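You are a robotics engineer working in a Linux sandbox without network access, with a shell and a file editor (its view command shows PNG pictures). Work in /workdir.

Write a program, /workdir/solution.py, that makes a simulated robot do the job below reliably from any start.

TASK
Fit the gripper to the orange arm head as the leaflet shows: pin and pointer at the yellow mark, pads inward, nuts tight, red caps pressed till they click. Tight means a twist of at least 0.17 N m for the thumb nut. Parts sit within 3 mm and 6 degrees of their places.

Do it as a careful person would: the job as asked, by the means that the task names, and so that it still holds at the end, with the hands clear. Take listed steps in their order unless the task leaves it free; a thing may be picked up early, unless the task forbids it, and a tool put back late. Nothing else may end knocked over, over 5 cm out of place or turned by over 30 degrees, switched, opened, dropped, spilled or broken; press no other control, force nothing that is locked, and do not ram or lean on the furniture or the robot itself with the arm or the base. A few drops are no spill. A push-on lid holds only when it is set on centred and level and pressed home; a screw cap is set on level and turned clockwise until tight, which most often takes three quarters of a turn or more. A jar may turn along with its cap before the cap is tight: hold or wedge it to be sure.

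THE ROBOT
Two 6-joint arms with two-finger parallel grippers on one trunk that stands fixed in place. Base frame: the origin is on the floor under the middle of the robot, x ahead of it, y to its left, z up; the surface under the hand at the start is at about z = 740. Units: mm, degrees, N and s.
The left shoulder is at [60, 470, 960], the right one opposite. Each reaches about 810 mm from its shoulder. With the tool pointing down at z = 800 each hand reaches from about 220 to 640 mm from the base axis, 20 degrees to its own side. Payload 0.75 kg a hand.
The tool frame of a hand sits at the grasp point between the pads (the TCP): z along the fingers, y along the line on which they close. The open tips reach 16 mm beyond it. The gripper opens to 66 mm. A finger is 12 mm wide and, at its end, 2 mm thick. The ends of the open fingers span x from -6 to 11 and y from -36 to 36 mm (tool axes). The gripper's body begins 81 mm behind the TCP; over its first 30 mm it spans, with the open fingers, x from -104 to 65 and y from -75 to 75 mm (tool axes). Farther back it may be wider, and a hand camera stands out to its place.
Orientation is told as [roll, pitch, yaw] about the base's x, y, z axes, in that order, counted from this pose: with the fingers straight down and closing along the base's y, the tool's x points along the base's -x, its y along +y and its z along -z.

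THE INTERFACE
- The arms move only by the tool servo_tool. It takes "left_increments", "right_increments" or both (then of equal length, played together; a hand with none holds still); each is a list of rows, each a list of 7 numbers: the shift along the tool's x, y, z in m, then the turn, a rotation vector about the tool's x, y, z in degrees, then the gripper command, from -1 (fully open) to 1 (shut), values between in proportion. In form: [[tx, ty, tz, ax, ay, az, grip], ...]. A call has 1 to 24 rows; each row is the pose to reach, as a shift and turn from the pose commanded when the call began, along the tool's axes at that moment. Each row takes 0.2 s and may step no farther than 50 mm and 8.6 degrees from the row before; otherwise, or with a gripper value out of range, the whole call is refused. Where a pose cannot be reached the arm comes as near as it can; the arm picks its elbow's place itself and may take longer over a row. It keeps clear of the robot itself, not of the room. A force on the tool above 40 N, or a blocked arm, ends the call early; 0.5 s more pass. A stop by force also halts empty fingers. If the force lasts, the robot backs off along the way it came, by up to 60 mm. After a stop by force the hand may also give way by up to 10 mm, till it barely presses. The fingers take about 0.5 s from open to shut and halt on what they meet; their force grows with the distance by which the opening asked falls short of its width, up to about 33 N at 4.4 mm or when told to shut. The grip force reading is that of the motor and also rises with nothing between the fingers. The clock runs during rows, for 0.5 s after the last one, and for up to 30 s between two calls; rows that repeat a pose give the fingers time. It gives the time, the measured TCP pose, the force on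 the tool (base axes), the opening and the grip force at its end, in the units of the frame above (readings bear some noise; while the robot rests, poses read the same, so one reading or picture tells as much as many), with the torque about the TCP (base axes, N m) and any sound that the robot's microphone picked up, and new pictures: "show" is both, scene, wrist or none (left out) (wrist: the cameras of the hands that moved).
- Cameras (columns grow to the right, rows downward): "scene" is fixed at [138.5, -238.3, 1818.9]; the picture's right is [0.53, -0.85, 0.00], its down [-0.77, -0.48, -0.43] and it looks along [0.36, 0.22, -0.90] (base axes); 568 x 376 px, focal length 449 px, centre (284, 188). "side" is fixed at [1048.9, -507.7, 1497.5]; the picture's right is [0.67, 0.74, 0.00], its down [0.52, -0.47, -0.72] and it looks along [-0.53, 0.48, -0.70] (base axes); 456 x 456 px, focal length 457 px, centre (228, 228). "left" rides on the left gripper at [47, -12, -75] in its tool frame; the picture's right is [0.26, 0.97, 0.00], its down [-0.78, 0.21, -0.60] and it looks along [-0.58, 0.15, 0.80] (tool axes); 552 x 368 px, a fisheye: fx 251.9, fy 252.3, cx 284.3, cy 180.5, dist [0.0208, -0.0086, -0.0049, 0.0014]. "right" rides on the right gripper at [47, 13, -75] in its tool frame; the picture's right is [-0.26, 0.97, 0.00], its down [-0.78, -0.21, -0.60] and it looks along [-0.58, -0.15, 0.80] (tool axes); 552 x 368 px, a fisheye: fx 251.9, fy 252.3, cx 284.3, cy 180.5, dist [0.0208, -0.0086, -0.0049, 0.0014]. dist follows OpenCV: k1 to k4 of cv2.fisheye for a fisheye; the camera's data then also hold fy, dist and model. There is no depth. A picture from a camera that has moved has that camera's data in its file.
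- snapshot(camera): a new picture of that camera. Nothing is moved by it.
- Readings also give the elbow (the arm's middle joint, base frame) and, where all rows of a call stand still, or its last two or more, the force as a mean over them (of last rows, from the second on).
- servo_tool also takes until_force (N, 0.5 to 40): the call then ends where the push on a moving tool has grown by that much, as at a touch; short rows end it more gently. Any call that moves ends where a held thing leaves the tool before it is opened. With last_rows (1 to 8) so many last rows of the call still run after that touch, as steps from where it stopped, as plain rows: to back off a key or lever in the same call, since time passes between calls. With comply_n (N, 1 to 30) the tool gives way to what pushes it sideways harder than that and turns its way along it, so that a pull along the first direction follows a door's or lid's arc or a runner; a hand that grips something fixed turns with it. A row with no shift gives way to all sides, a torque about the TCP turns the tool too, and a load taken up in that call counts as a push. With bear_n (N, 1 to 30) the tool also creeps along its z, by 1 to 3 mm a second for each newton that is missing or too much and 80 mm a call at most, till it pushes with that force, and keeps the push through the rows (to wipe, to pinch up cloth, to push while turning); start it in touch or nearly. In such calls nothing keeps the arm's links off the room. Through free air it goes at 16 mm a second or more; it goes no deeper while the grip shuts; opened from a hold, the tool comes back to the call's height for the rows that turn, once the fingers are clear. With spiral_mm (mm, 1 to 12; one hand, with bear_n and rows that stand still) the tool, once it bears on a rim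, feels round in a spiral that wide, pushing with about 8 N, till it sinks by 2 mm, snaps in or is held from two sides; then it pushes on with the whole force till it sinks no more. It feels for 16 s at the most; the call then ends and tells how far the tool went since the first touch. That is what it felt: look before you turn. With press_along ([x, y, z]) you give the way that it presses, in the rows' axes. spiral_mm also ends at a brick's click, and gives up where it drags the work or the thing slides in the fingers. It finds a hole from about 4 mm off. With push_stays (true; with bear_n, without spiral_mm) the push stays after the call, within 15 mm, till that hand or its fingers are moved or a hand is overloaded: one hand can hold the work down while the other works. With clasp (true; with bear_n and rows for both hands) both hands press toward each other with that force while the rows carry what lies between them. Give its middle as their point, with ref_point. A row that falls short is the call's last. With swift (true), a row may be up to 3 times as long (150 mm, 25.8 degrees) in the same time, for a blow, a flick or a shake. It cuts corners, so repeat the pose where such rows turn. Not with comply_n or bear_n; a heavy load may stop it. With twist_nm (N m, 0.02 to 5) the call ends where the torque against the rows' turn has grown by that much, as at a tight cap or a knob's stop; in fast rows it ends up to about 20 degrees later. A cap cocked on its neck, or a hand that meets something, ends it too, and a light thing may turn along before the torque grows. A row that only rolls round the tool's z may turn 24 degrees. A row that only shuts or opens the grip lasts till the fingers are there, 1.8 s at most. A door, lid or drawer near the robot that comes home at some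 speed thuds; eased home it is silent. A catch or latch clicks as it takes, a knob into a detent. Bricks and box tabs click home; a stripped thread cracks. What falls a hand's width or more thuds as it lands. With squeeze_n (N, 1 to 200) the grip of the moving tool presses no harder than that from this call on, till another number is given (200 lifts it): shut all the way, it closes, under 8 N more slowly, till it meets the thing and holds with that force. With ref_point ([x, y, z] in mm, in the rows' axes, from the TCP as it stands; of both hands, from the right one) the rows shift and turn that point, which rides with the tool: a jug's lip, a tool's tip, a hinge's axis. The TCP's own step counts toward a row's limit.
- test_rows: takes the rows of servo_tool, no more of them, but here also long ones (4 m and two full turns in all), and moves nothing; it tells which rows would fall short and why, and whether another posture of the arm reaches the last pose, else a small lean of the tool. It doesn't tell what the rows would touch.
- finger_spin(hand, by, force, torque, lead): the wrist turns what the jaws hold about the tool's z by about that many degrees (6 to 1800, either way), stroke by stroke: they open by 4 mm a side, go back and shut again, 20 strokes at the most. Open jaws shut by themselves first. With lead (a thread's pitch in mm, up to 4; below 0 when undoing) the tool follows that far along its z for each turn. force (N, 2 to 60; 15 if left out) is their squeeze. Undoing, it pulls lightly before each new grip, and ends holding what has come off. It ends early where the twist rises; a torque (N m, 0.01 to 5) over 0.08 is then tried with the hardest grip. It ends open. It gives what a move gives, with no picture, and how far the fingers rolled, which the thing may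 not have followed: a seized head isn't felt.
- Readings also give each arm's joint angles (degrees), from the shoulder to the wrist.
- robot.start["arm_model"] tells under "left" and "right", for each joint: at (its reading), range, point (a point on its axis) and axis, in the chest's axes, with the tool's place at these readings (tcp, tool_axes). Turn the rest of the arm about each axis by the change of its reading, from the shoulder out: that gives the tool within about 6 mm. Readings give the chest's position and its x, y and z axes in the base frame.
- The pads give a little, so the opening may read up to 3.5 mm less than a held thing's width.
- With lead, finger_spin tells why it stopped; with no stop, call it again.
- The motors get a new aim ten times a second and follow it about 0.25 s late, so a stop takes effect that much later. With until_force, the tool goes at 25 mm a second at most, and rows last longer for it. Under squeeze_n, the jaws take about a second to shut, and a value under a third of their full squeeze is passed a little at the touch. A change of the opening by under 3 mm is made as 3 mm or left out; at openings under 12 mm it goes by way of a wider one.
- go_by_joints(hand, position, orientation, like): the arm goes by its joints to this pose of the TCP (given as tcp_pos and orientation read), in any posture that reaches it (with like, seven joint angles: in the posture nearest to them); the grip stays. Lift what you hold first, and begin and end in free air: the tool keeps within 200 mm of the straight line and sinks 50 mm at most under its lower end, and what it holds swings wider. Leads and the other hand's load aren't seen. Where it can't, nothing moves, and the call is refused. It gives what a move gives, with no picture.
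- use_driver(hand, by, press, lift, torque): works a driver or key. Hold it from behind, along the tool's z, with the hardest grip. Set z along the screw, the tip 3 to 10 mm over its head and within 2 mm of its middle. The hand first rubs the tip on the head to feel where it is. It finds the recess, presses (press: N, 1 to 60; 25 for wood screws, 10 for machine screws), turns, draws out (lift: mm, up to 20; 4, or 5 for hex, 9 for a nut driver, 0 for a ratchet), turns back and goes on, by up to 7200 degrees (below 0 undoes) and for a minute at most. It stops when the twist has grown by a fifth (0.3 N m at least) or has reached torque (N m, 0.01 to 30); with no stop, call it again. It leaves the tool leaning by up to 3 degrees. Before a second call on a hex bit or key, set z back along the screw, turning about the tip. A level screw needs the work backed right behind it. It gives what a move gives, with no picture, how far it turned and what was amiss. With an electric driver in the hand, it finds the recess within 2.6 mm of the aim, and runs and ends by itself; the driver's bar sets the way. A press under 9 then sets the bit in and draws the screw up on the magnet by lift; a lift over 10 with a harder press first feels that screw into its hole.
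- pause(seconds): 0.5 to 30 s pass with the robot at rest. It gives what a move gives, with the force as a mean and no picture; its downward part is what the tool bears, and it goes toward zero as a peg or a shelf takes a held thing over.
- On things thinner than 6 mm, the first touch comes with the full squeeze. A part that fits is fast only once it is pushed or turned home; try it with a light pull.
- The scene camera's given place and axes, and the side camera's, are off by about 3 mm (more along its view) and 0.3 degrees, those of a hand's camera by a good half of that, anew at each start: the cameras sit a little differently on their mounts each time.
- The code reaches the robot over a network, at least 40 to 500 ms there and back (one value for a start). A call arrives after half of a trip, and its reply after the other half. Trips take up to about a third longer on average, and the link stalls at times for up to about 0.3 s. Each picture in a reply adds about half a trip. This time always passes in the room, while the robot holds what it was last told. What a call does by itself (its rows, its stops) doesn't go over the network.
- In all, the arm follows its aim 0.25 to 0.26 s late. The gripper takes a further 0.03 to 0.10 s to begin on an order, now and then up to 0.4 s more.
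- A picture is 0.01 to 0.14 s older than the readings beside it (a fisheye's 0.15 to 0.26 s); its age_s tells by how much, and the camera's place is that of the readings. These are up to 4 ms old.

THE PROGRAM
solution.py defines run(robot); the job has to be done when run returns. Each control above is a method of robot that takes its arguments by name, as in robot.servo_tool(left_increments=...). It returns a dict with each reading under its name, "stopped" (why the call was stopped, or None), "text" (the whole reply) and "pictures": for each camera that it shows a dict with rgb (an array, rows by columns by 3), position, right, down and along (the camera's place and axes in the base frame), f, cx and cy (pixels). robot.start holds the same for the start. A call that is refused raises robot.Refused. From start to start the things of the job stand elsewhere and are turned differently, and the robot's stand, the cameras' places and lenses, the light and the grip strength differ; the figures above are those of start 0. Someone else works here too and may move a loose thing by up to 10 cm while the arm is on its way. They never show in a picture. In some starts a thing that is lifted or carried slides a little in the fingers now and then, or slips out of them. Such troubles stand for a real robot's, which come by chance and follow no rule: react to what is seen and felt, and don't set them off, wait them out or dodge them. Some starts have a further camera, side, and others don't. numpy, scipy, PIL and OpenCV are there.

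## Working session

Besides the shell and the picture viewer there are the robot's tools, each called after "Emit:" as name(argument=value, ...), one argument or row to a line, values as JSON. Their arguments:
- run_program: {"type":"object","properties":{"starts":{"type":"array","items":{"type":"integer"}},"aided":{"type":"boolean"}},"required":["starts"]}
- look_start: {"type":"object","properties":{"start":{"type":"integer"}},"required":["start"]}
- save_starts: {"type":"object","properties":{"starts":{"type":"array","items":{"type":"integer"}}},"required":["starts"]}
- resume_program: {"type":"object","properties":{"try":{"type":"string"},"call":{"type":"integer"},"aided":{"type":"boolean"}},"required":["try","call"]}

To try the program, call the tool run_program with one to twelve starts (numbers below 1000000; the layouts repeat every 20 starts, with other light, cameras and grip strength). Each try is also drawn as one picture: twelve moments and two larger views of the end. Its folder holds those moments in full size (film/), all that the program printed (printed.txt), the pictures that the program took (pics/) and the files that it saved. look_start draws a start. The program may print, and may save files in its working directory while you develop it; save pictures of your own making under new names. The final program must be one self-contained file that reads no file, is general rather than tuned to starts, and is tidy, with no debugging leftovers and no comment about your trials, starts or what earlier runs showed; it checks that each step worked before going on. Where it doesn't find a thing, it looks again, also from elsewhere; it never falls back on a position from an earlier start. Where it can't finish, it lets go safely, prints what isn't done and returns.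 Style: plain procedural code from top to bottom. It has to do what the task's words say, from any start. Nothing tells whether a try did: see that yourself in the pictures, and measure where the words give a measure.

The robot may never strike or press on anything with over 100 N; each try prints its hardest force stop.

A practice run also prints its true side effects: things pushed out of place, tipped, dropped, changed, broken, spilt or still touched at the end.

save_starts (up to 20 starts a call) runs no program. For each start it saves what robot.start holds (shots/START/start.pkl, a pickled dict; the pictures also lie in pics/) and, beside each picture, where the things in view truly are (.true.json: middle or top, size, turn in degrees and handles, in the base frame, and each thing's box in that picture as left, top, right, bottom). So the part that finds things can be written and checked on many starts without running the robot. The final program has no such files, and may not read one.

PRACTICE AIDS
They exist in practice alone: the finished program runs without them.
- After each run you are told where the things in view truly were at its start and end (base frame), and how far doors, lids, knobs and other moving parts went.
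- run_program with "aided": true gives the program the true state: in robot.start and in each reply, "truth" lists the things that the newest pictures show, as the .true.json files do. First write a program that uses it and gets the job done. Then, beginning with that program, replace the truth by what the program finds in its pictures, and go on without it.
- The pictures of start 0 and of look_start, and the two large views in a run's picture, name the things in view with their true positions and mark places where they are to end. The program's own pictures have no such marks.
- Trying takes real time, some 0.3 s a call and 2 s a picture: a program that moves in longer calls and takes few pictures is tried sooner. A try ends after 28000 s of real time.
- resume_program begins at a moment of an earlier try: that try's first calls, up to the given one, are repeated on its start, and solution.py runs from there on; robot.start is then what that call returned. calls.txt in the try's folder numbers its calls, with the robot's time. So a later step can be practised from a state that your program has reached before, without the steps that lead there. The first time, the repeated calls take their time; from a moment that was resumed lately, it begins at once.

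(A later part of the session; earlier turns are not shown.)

Emit:
run_program(
  starts=[180,181,183,184,187,188,189,191,202,205,210,216],
)

```text
start 180: the program ran to its end; ended at 1341 s after 680 calls; force stops 0; side effects: none; picture: runs/031_start180/film.png
truly, at the start (base frame, mm): centring ring middle [383.0, 213.0, 752.0], turned -4.0 degrees; index pin middle [349.0, 80.0, 752.0], turned 15.0 degrees; adaptor plate middle [497.0, 274.0, 746.0], turned 117.0 degrees; gripper body middle [695.0, 284.0, 774.0], turned 88.0 degrees; thick washer middle [403.0, -392.0, 744.0], turned 147.0 degrees; gripper finger middle [316.0, -68.0, 767.0], turned 42.0 degrees; thick washer middle [476.0, -186.0, 744.0], turned 58.0 degrees; gripper finger middle [657.0, -334.0, 767.0], turned 176.0 degrees; thumb nut middle [532.0, -152.0, 752.0], turned 5.0 degrees; lock cap middle [569.0, -275.0, 748.0], turned 131.0 degrees; thumb nut middle [484.0, -257.0, 752.0], turned -85.0 degrees; lock cap middle [461.0, -388.0, 748.0], turned -167.0 degrees
truly, at the end (base frame, mm): centring ring middle [490.0, 20.0, 839.0], turned -74.0 degrees; adaptor plate middle [490.0, 20.0, 846.0], turned -90.0 degrees; gripper body middle [490.0, 12.0, 886.0], turned -90.0 degrees; thick washer middle [490.0, 80.0, 864.0], turned -149.0 degrees; gripper finger middle [455.0, 19.0, 927.0], turned 90.0 degrees; thick washer middle [490.0, -40.0, 864.0], turned 114.0 degrees; gripper finger middle [524.0, 19.0, 927.0], turned -89.0 degrees; thumb nut middle [490.0, 80.0, 881.0], turned -66.0 degrees; lock cap middle [533.0, 19.0, 921.0], turned 65.0 degrees; thumb nut middle [490.0, -40.0, 881.0], turned -116.0 degrees; lock cap middle [447.0, 20.0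, 922.0], turned 112.0 degrees
calls 680 views 98 cpu 151 time 1340.5 settle [0.85 1.03]

start 181: the program ran to its end; ended at 1285 s after 656 calls; force stops 0; side effects: none; picture: runs/031_start181/film.png
truly, at the start (base frame, mm): centring ring middle [350.0, 70.0, 752.0], turned -65.0 degrees; index pin middle [349.0, 145.0, 752.0], turned 88.0 degrees; adaptor plate middle [464.0, 229.0, 746.0], turned 165.0 degrees; gripper body middle [656.0, 268.0, 774.0], turned 23.0 degrees; thick washer middle [341.0, -36.0, 744.0], turned -48.0 degrees; gripper finger middle [597.0, -291.0, 767.0], turned 18.0 degrees; thick washer middle [594.0, -227.0, 744.0], turned -67.0 degrees; gripper finger middle [317.0, -126.0, 767.0], turned -129.0 degrees; thumb nut middle [442.0, -161.0, 752.0], turned -10.0 degrees; lock cap middle [676.0, -173.0, 748.0], turned -147.0 degrees; thumb nut middle [533.0, -182.0, 752.0], turned -175.0 degrees; lock cap middle [426.0, -227.0, 748.0], turned -124.0 degrees
truly, at the end (base frame, mm): centring ring middle [490.0, 20.0, 839.0], turned -15.0 degrees; index pin middle [490.0, -15.0, 838.0], turned -178.0 degrees; adaptor plate middle [491.0, 20.0, 846.0], turned -90.0 degrees; gripper body middle [490.0, 12.0, 886.0], turned -90.0 degrees; thick washer middle [490.0, 80.0, 864.0], turned -34.0 degrees; gripper finger middle [455.0, 19.0, 927.0], turned 90.0 degrees; thick washer middle [490.0, -40.0, 864.0], turned -48.0 degrees; gripper finger middle [525.0, 19.0, 927.0], turned -88.0 degrees; thumb nut middle [490.0, 80.0, 881.0], turned -119.0 degrees; lock cap middle [447.0, 20.0, 921.0], turned -142.0 degrees; thumb nut middle [490.0, -40.0, 881.0], turned 140.0 degrees; lock cap middle [533.0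, 19.0, 921.0], turned 106.0 degrees
Trying again: the nut is not where it was seen
Trying again: the nut is not tight
Trying again: the finger is not where it was seen
calls 656 views 94 cpu 147 time 1284.5 settle [0.82 1.04]

start 183: the program ran to its end; ended at 1287 s after 698 calls; force stops 0; side effects: none; picture: runs/031_start183/film.png
truly, at the start (base frame, mm): centring ring middle [367.0, -91.0, 752.0], turned -111.0 degrees; index pin middle [278.0, 243.0, 752.0], turned 72.0 degrees; adaptor plate middle [367.0, 294.0, 746.0], turned 99.0 degrees; gripper body middle [555.0, 299.0, 774.0], turned 53.0 degrees; thick washer middle [289.0, 78.0, 744.0], turned 173.0 degrees; gripper finger middle [465.0, -230.0, 767.0], turned 150.0 degrees; thick washer middle [245.0, -17.0, 744.0], turned -164.0 degrees; gripper finger middle [578.0, -79.0, 767.0], turned 133.0 degrees; thumb nut middle [455.0, -90.0, 752.0], turned -89.0 degrees; lock cap middle [596.0, -151.0, 748.0], turned -133.0 degrees; thumb nut middle [328.0, -236.0, 752.0], turned -111.0 degrees; lock cap middle [533.0, -277.0, 748.0], turned 77.0 degrees
truly, at the end (base frame, mm): centring ring middle [440.0, 70.0, 839.0], turned -107.0 degrees; index pin middle [440.0, 35.0, 838.0], turned -23.0 degrees; adaptor plate middle [440.0, 70.0, 846.0], turned -90.0 degrees; gripper body middle [440.0, 63.0, 886.0], turned -90.0 degrees; thick washer middle [440.0, 10.0, 864.0], turned 157.0 degrees; gripper finger middle [475.0, 71.0, 927.0], turned -91.0 degrees; thick washer middle [440.0, 130.0, 864.0], turned -160.0 degrees; gripper finger middle [406.0, 70.0, 927.0], turned 90.0 degrees; thumb nut middle [440.0, 10.0, 881.0], turned -64.0 degrees; lock cap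 middle [483.0, 70.0, 921.0], turned 117.0 degrees; thumb nut middle [440.0, 130.0, 881.0], turned -62.0 degrees; lock cap middle [397.0, 70.0, 921.0], turned 31.0 degrees
calls 698 views 97 cpu 135 time 1287.2 settle [0.84 1.  ]

start 184: the program ran to its end; ended at 1394 s after 724 calls; force stops 0; side effects: none; picture: runs/031_start184/film.png
truly, at the start (base frame, mm): centring ring middle [453.0, 259.0, 752.0], turned 70.0 degrees; index pin middle [411.0, 215.0, 752.0], turned 142.0 degrees; adaptor plate middle [412.0, 416.0, 746.0], turned 1.0 degrees; gripper body middle [627.0, 242.0, 774.0], turned 86.0 degrees; thick washer middle [288.0, 137.0, 744.0], turned -47.0 degrees; gripper finger middle [631.0, -359.0, 767.0], turned 101.0 degrees; thick washer middle [346.0, -79.0, 744.0], turned 104.0 degrees; gripper finger middle [482.0, -236.0, 767.0], turned -176.0 degrees; thumb nut middle [555.0, -124.0, 752.0], turned -34.0 degrees; lock cap middle [622.0, -163.0, 748.0], turned -42.0 degrees; thumb nut middle [600.0, -211.0, 752.0], turned -39.0 degrees; lock cap middle [509.0, -301.0, 748.0], turned 121.0 degrees
truly, at the end (base frame, mm): centring ring middle [490.0, 20.0, 839.0], turned -107.0 degrees; index pin middle [490.0, -15.0, 838.0], turned -148.0 degrees; adaptor plate middle [490.0, 20.0, 846.0], turned -90.0 degrees; gripper body middle [490.0, 14.0, 886.0], turned -90.0 degrees; thick washer middle [490.0, -40.0, 864.0], turned 144.0 degrees; gripper finger middle [455.0, 21.0, 927.0], turned 90.0 degrees; thick washer middle [490.0, 80.0, 864.0], turned 127.0 degrees; gripper finger middle [525.0, 21.0, 927.0], turned -88.0 degrees; thumb nut middle [490.0, -40.0, 881.0], turned -29.0 degrees; lock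 cap middle [447.0, 21.0, 921.0], turned -69.0 degrees; thumb nut middle [490.0, 80.0, 881.0], turned -92.0 degrees; lock cap middle [533.0, 21.0, 921.0], turned 37.0 degrees
Trying again: the ring is not where it was seen
calls 724 views 109 cpu 174 time 1394.2 settle [0.74 1.02]

start 187: the program ran to its end; ended at 1359 s after 702 calls; force stops 0; side effects: none; picture: runs/031_start187/film.png
truly, at the start (base frame, mm): centring ring middle [329.0, 116.0, 752.0], turned -101.0 degrees; index pin middle [329.0, 251.0, 752.0], turned -56.0 degrees; adaptor plate middle [420.0, 207.0, 746.0], turned -86.0 degrees; gripper body middle [571.0, 252.0, 774.0], turned -63.0 degrees; thick washer middle [570.0, -177.0, 744.0], turned 66.0 degrees; gripper finger middle [348.0, -307.0, 767.0], turned -2.0 degrees; thick washer middle [389.0, -395.0, 744.0], turned -7.0 degrees; gripper finger middle [407.0, -178.0, 767.0], turned -100.0 degrees; thumb nut middle [472.0, -226.0, 752.0], turned 55.0 degrees; lock cap middle [519.0, -213.0, 748.0], turned -10.0 degrees; thumb nut middle [473.0, -447.0, 752.0], turned -179.0 degrees; lock cap middle [573.0, -345.0, 748.0], turned -166.0 degrees
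truly, at the end (base frame, mm): centring ring middle [490.0, -30.0, 839.0], turned -121.0 degrees; index pin middle [490.0, -65.0, 838.0], turned 165.0 degrees; adaptor plate middle [490.0, -29.0, 846.0], turned -90.0 degrees; gripper body middle [490.0, -37.0, 886.0], turned -90.0 degrees; thick washer middle [490.0, -90.0, 864.0], turned 88.0 degrees; gripper finger middle [525.0, -30.0, 927.0], turned -92.0 degrees; thick washer middle [490.0, 30.0, 864.0], turned -63.0 degrees; gripper finger middle [455.0, -30.0, 927.0], turned 90.0 degrees; thumb nut middle [490.0, -90.0, 881.0], turned 80.0 degrees; lock cap middle [533.0, -30.0, 921.0], turned 124.0 degrees; thumb nut middle [490.0, 30.0, 881.0], turned 117.0 degrees; lock cap middle [447.0, -30.0, 921.0], turned -137.0 degrees
Trying again: the body is not where it was seen
calls 702 views 98 cpu 166 time 1358.6 settle [0.85 1.04]

start 188: the program ran to its end; ended at 1254 s after 658 calls; force stops 0; side effects: none; picture: runs/031_start188/film.png
truly, at the start (base frame, mm): centring ring middle [350.0, 133.0, 752.0], turned -173.0 degrees; index pin middle [443.0, 319.0, 752.0], turned 132.0 degrees; adaptor plate middle [402.0, 214.0, 746.0], turned -11.0 degrees; gripper body middle [639.0, 214.0, 774.0], turned -150.0 degrees; thick washer middle [298.0, -166.0, 744.0], turned -85.0 degrees; gripper finger middle [311.0, -19.0, 767.0], turned -58.0 degrees; thick washer middle [647.0, -293.0, 744.0], turned 33.0 degrees; gripper finger middle [425.0, -298.0, 767.0], turned 86.0 degrees; thumb nut middle [530.0, -196.0, 752.0], turned 142.0 degrees; lock cap middle [505.0, -149.0, 748.0], turned 79.0 degrees; thumb nut middle [426.0, -151.0, 752.0], turned -36.0 degrees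; lock cap middle [591.0, -220.0, 748.0], turned -56.0 degrees
truly, at the end (base frame, mm): centring ring middle [490.0, 20.0, 839.0], turned -68.0 degrees; index pin middle [490.0, -15.0, 838.0], turned 37.0 degrees; adaptor plate middle [490.0, 20.0, 846.0], turned -90.0 degrees; gripper body middle [490.0, 12.0, 886.0], turned -90.0 degrees; thick washer middle [490.0, 80.0, 864.0], turned -41.0 degrees; gripper finger middle [455.0, 19.0, 927.0], turned 90.0 degrees; thick washer middle [490.0, -40.0, 864.0], turned 62.0 degrees; gripper finger middle [525.0, 20.0, 927.0], turned -90.0 degrees; thumb nut middle [490.0, -40.0, 881.0], turned 177.0 degrees; lock cap middle [533.0, 19.0, 921.0], turned -2.0 degrees; thumb nut middle [490.0, 80.0, 881.0], turned -156.0 degrees; lock cap middle [447.0, 19.0, 921.0], turned -92.0 degrees
Trying again: the ring is not where it was seen
calls 658 views 90 cpu 136 time 1254.2 settle [0.84 1.1 ]

start 189: the program ran to its end; ended at 1498 s after 702 calls; force stops 0; side effects: none; picture: runs/031_start189/film.png
truly, at the start (base frame, mm): centring ring middle [362.0, 353.0, 752.0], turned -158.0 degrees; index pin middle [325.0, 113.0, 752.0], turned 87.0 degrees; adaptor plate middle [413.0, 224.0, 746.0], turned 161.0 degrees; gripper body middle [621.0, 264.0, 774.0], turned -29.0 degrees; thick washer middle [537.0, -358.0, 744.0], turned 107.0 degrees; gripper finger middle [557.0, -154.0, 767.0], turned -159.0 degrees; thick washer middle [367.0, -351.0, 744.0], turned -50.0 degrees; gripper finger middle [651.0, -194.0, 767.0], turned 139.0 degrees; thumb nut middle [351.0, -77.0, 752.0], turned -93.0 degrees; lock cap middle [625.0, -139.0, 748.0], turned -90.0 degrees; thumb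 nut middle [411.0, -212.0, 752.0], turned -117.0 degrees; lock cap middle [611.0, -303.0, 748.0], turned -108.0 degrees
truly, at the end (base frame, mm): centring ring middle [490.0, 20.0, 839.0], turned 92.0 degrees; adaptor plate middle [490.0, 20.0, 846.0], turned -90.0 degrees; gripper body middle [490.0, 13.0, 886.0], turned -90.0 degrees; thick washer middle [490.0, -40.0, 864.0], turned -179.0 degrees; gripper finger middle [524.0, 20.0, 927.0], turned -89.0 degrees; thick washer middle [490.0, 80.0, 864.0], turned 13.0 degrees; gripper finger middle [455.0, 20.0, 927.0], turned 90.0 degrees; thumb nut middle [490.0, -40.0, 881.0], turned -63.0 degrees; lock cap middle [447.0, 20.0, 921.0], turned -104.0 degrees; thumb nut middle [490.0, 80.0, 881.0], turned -70.0 degrees; lock cap middle [533.0, 20.0, 921.0], turned 177.0 degrees
calls 702 views 103 cpu 153 time 1497.8 settle [0.85 1.02]

start 191: the program ran to its end; ended at 1646 s after 779 calls; force stops 0; side effects: none; picture: runs/031_start191/film.png
truly, at the start (base frame, mm): centring ring middle [539.0, 251.0, 752.0], turned 67.0 degrees; index pin middle [337.0, 78.0, 752.0], turned -14.0 degrees; adaptor plate middle [385.0, 462.0, 746.0], turned 91.0 degrees; gripper body middle [516.0, 355.0, 774.0], turned -180.0 degrees; thick washer middle [370.0, -205.0, 744.0], turned 151.0 degrees; gripper finger middle [365.0, -112.0, 767.0], turned -74.0 degrees; thick washer middle [425.0, -153.0, 744.0], turned -131.0 degrees; gripper finger middle [652.0, -49.0, 767.0], turned -80.0 degrees; thumb nut middle [440.0, -75.0, 752.0], turned -93.0 degrees; lock cap middle [613.0, -111.0, 748.0], turned -9.0 degrees; thumb nut middle [419.0, -294.0, 752.0], turned 71.0 degrees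; lock cap middle [475.0, -204.0, 748.0], turned 36.0 degrees
truly, at the end (base frame, mm): adaptor plate middle [490.0, 120.0, 846.0], turned -90.0 degrees; gripper body middle [490.0, 113.0, 886.0], turned -90.0 degrees; thick washer middle [490.0, 180.0, 864.0], turned -168.0 degrees; gripper finger middle [525.0, 120.0, 927.0], turned -89.0 degrees; thick washer middle [490.0, 60.0, 864.0], turned 132.0 degrees; gripper finger middle [456.0, 119.0, 927.0], turned 90.0 degrees; thumb nut middle [490.0, 60.0, 881.0], turned -92.0 degrees; lock cap middle [533.0, 120.0, 921.0], turned -150.0 degrees; thumb nut middle [490.0, 180.0, 881.0], turned -29.0 degrees; lock cap middle [447.0, 120.0, 921.0], turned -69.0 degrees
Trying again: the right arm was stopped: stopped in row 13 (right hand): the held thing left the tool; the commanded pose is now the measured one
calls 779 views 117 cpu 176 time 1646.2 settle [0.81 0.89]

start 202: the program ran to its end; ended at 1615 s after 683 calls; force stops 0; side effects: none; picture: runs/031_start202/film.png
truly, at the start (base frame, mm): centring ring middle [377.0, 360.0, 752.0], turned -46.0 degrees; index pin middle [380.0, 186.0, 752.0], turned -113.0 degrees; adaptor plate middle [524.0, 230.0, 746.0], turned -147.0 degrees; gripper body middle [730.0, 330.0, 774.0], turned 173.0 degrees; thick washer middle [325.0, 80.0, 744.0], turned 124.0 degrees; gripper finger middle [645.0, -229.0, 767.0], turned -109.0 degrees; thick washer middle [303.0, -219.0, 744.0], turned 72.0 degrees; gripper finger middle [426.0, -150.0, 767.0], turned 129.0 degrees; thumb nut middle [550.0, -155.0, 752.0], turned -77.0 degrees; lock cap middle [479.0, -116.0, 748.0], turned 111.0 degrees; thumb nut middle [345.0,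 -354.0, 752.0], turned -54.0 degrees; lock cap middle [606.0, -154.0, 748.0], turned -136.0 degrees
truly, at the end (base frame, mm): centring ring middle [490.0, 20.0, 839.0], turned -157.0 degrees; index pin middle [490.0, -15.0, 838.0], turned 144.0 degrees; adaptor plate middle [490.0, 20.0, 846.0], turned -90.0 degrees; gripper body middle [490.0, 13.0, 886.0], turned -90.0 degrees; thick washer middle [490.0, 81.0, 864.0], turned 108.0 degrees; gripper finger middle [525.0, 20.0, 927.0], turned -89.0 degrees; thick washer middle [490.0, -40.0, 864.0], turned 155.0 degrees; gripper finger middle [455.0, 20.0, 927.0], turned 90.0 degrees; thumb nut middle [490.0, -40.0, 881.0], turned -69.0 degrees; lock cap middle [533.0, 20.0, 921.0], turned 16.0 degrees; thumb nut middle [490.0, 80.0, 881.0], turned 95.0 degrees; lock cap middle [447.0, 20.0, 921.0], turned -162.0 degrees
Trying again: the nut is not where it was seen
calls 683 views 103 cpu 151 time 1614.4 settle [0.76 0.97]

start 205: the program ran to its end; ended at 651 s after 301 calls; force stops 0; side effects: none; picture: runs/031_start205/film.png
truly, at the start (base frame, mm): centring ring middle [315.0, 367.0, 752.0], turned 114.0 degrees; index pin middle [257.0, 107.0, 752.0], turned 90.0 degrees; adaptor plate middle [485.0, 360.0, 746.0], turned -78.0 degrees; gripper body middle [696.0, 226.0, 774.0], turned 107.0 degrees; thick washer middle [295.0, -47.0, 744.0], turned -173.0 degrees; gripper finger middle [413.0, -146.0, 767.0], turned -11.0 degrees; thick washer middle [342.0, -161.0, 744.0], turned -170.0 degrees; gripper finger middle [281.0, -107.0, 767.0], turned 148.0 degrees; thumb nut middle [292.0, 52.0, 752.0], turned 19.0 degrees; lock cap middle [493.0, -87.0, 748.0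], turned -23.0 degrees; thumb nut middle [383.0, -234.0, 752.0], turned -101.0 degrees; lock cap middle [482.0, -149.0, 748.0], turned 173.0 degrees; leaflet middle [722.0, -199.0, 873.0], turned -104.0 degrees
truly, at the end (base frame, mm): index pin middle [440.0, 35.0, 838.0], turned 75.0 degrees; adaptor plate middle [440.0, 71.0, 846.0], turned -90.0 degrees; gripper body middle [440.0, 63.0, 886.0], turned -90.0 degrees; thick washer middle [297.0, -45.0, 751.0], turned 144.0 degrees; gripper finger middle [413.0, -146.0, 767.0], turned -11.0 degrees; thick washer middle [440.0, 10.0, 864.0], turned -100.0 degrees; gripper finger middle [281.0, -107.0, 767.0], turned 148.0 degrees; thumb nut middle [292.0, 52.0, 752.0], turned 19.0 degrees; lock cap middle [493.0, -87.0, 748.0], turned -23.0 degrees; thumb nut middle [383.0, -234.0, 752.0], turned -101.0 degrees; lock cap middle [482.0, -149.0, 748.0], turned 173.0 degrees
Trying again: the washer is not between the fingers
Trying again: no hand can take and fit the washer
Trying again: the washer is not where it was seen
Trying again: no hand can take and fit the washer
Trying again: no hand can take and fit the washer
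Trying again: the washer is not where it was seen
Trying again: the washer is not where it was seen
Not done: washer, nut, nut, finger, finger, cap, cap (the washer is not where it was seen)
calls 301 views 71 cpu 154 time 650.5 settle [0.72 1.01]

start 210: the program ran to its end; ended at 1366 s after 697 calls; force stops 0; side effects: none; picture: runs/031_start210/film.png
truly, at the start (base frame, mm): centring ring middle [348.0, -6.0, 752.0], turned 175.0 degrees; index pin middle [304.0, 156.0, 752.0], turned -84.0 degrees; adaptor plate middle [411.0, 225.0, 746.0], turned 166.0 degrees; gripper body middle [692.0, 219.0, 774.0], turned 168.0 degrees; thick washer middle [360.0, -362.0, 744.0], turned -147.0 degrees; gripper finger middle [367.0, -285.0, 767.0], turned -159.0 degrees; thick washer middle [390.0, -233.0, 744.0], turned -79.0 degrees; gripper finger middle [502.0, -334.0, 767.0], turned -28.0 degrees; thumb nut middle [380.0, -160.0, 752.0], turned 170.0 degrees; lock cap middle [532.0, -179.0, 748.0], turned 51.0 degrees; thumb nut middle [549.0, -271.0, 752.0], turned 67.0 degrees; lock cap middle [444.0, -191.0, 748.0], turned -30.0 degrees
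truly, at the end (base frame, mm): centring ring middle [490.0, 20.0, 839.0], turned -170.0 degrees; index pin middle [490.0, -15.0, 838.0], turned 16.0 degrees; adaptor plate middle [490.0, 20.0, 846.0], turned -90.0 degrees; gripper body middle [490.0, 12.0, 886.0], turned -91.0 degrees; thick washer middle [489.0, -40.0, 864.0], turned 144.0 degrees; gripper finger middle [455.0, 20.0, 927.0], turned 90.0 degrees; thick washer middle [490.0, 80.0, 864.0], turned -35.0 degrees; gripper finger middle [525.0, 19.0, 927.0], turned -90.0 degrees; thumb nut middle [490.0, 80.0, 881.0], turned -166.0 degrees; lock cap middle [533.0, 19.0, 921.0], turned -25.0 degrees; thumb nut middle [490.0, -40.0, 881.0], turned 125.0 degrees; lock cap middle [447.0, 20.0, 921.0], turned -121.0 degrees
calls 697 views 96 cpu 154 time 1365.5 settle [0.88 1.03]

start 216: the program ran to its end; ended at 1265 s after 650 calls; force stops 0; side effects: none; picture: runs/031_start216/film.png
truly, at the start (base frame, mm): centring ring middle [674.0, 218.0, 752.0], turned -167.0 degrees; index pin middle [278.0, 178.0, 752.0], turned -143.0 degrees; adaptor plate middle [350.0, 321.0, 746.0], turned 75.0 degrees; gripper body middle [508.0, 379.0, 774.0], turned -72.0 degrees; thick washer middle [293.0, -97.0, 744.0], turned -150.0 degrees; gripper finger middle [454.0, -100.0, 767.0], turned -9.0 degrees; thick washer middle [289.0, 89.0, 744.0], turned -144.0 degrees; gripper finger middle [490.0, -246.0, 767.0], turned -68.0 degrees; thumb nut middle [482.0, -150.0, 752.0], turned 1.0 degrees; lock cap middle [545.0, -81.0, 748.0], turned 135.0 degrees; thumb nut middle [323.0, -159.0, 752.0], turned 132.0 degrees; lock cap middle [632.0, -178.0, 748.0], turned -102.0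 degrees
truly, at the end (base frame, mm): centring ring middle [440.0, 70.0, 839.0], turned 143.0 degrees; index pin middle [440.0, 35.0, 838.0], turned -66.0 degrees; adaptor plate middle [440.0, 70.0, 846.0], turned -90.0 degrees; gripper body middle [440.0, 62.0, 886.0], turned -90.0 degrees; thick washer middle [440.0, 130.0, 864.0], turned -126.0 degrees; gripper finger middle [406.0, 69.0, 927.0], turned 90.0 degrees; thick washer middle [440.0, 10.0, 864.0], turned -160.0 degrees; gripper finger middle [475.0, 70.0, 927.0], turned -90.0 degrees; thumb nut middle [440.0, 130.0, 881.0], turned 97.0 degrees; lock cap middle [483.0, 69.0, 921.0], turned 12.0 degrees; thumb nut middle [440.0, 10.0, 881.0], turned -154.0 degrees; lock cap middle [397.0, 69.0, 921.0], turned -123.0 degrees
calls 650 views 94 cpu 131 time 1264.9 settle [0.73 0.92]
```

```bash
cd /workdir && cat lg.sh && grep -n -i "washer" runs/031_start205/log.txt | head -60; wc -l runs/031_start205/log.txt
```

```text
#!/bin/bash
# lg.sh run start from to
awk -v a=$3 -v b=$4 '$1>=a && $1<=b' runs/$(printf %03d $1)_start$2/log.txt | grep -v "${5:-measure_head}" | cut -c1-${W:-170}
86: 188 choose ==== washer <292.2 -44.0 739.9 y0.0 t0.0> left lean12 cost4.4  t375
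89:199 Trying again: the washer is not between the fingers
93: 210 choose ==== washer <343.8 -159.4 739.9 y0.0 t0.0> right lean18 cost4.8  t422
110:240 Trying again: no hand can take and fit the washer
114: 251 choose ==== washer <588.2 171.7 750.1 y0.0 t0.0> left lean18 cost4.5  t507
117:254 Trying again: the washer is not where it was seen
121:266 Trying again: no hand can take and fit the washer
122:266 Trying again: no hand can take and fit the washer
126: 277 choose ==== washer <345.9 173.7 750.0 y-0.0 t0.0> left lean-6 cost4.7  t585
129:280 Trying again: the washer is not where it was seen
130: 280 choose ==== washer <345.9 173.7 750.0 y95.0 t0.0> left lean12 cost5.9  t599
133:283 Trying again: the washer is not where it was seen
137: 294 choose ==== washer <354.8 -31.6 749.9 y-0.0 t0.0> left lean-18 cost6.1  t624
140:299 Not done: washer, nut, nut, finger, finger, cap, cap (the washer is not where it was seen)
141 runs/031_start205/log.txt
```

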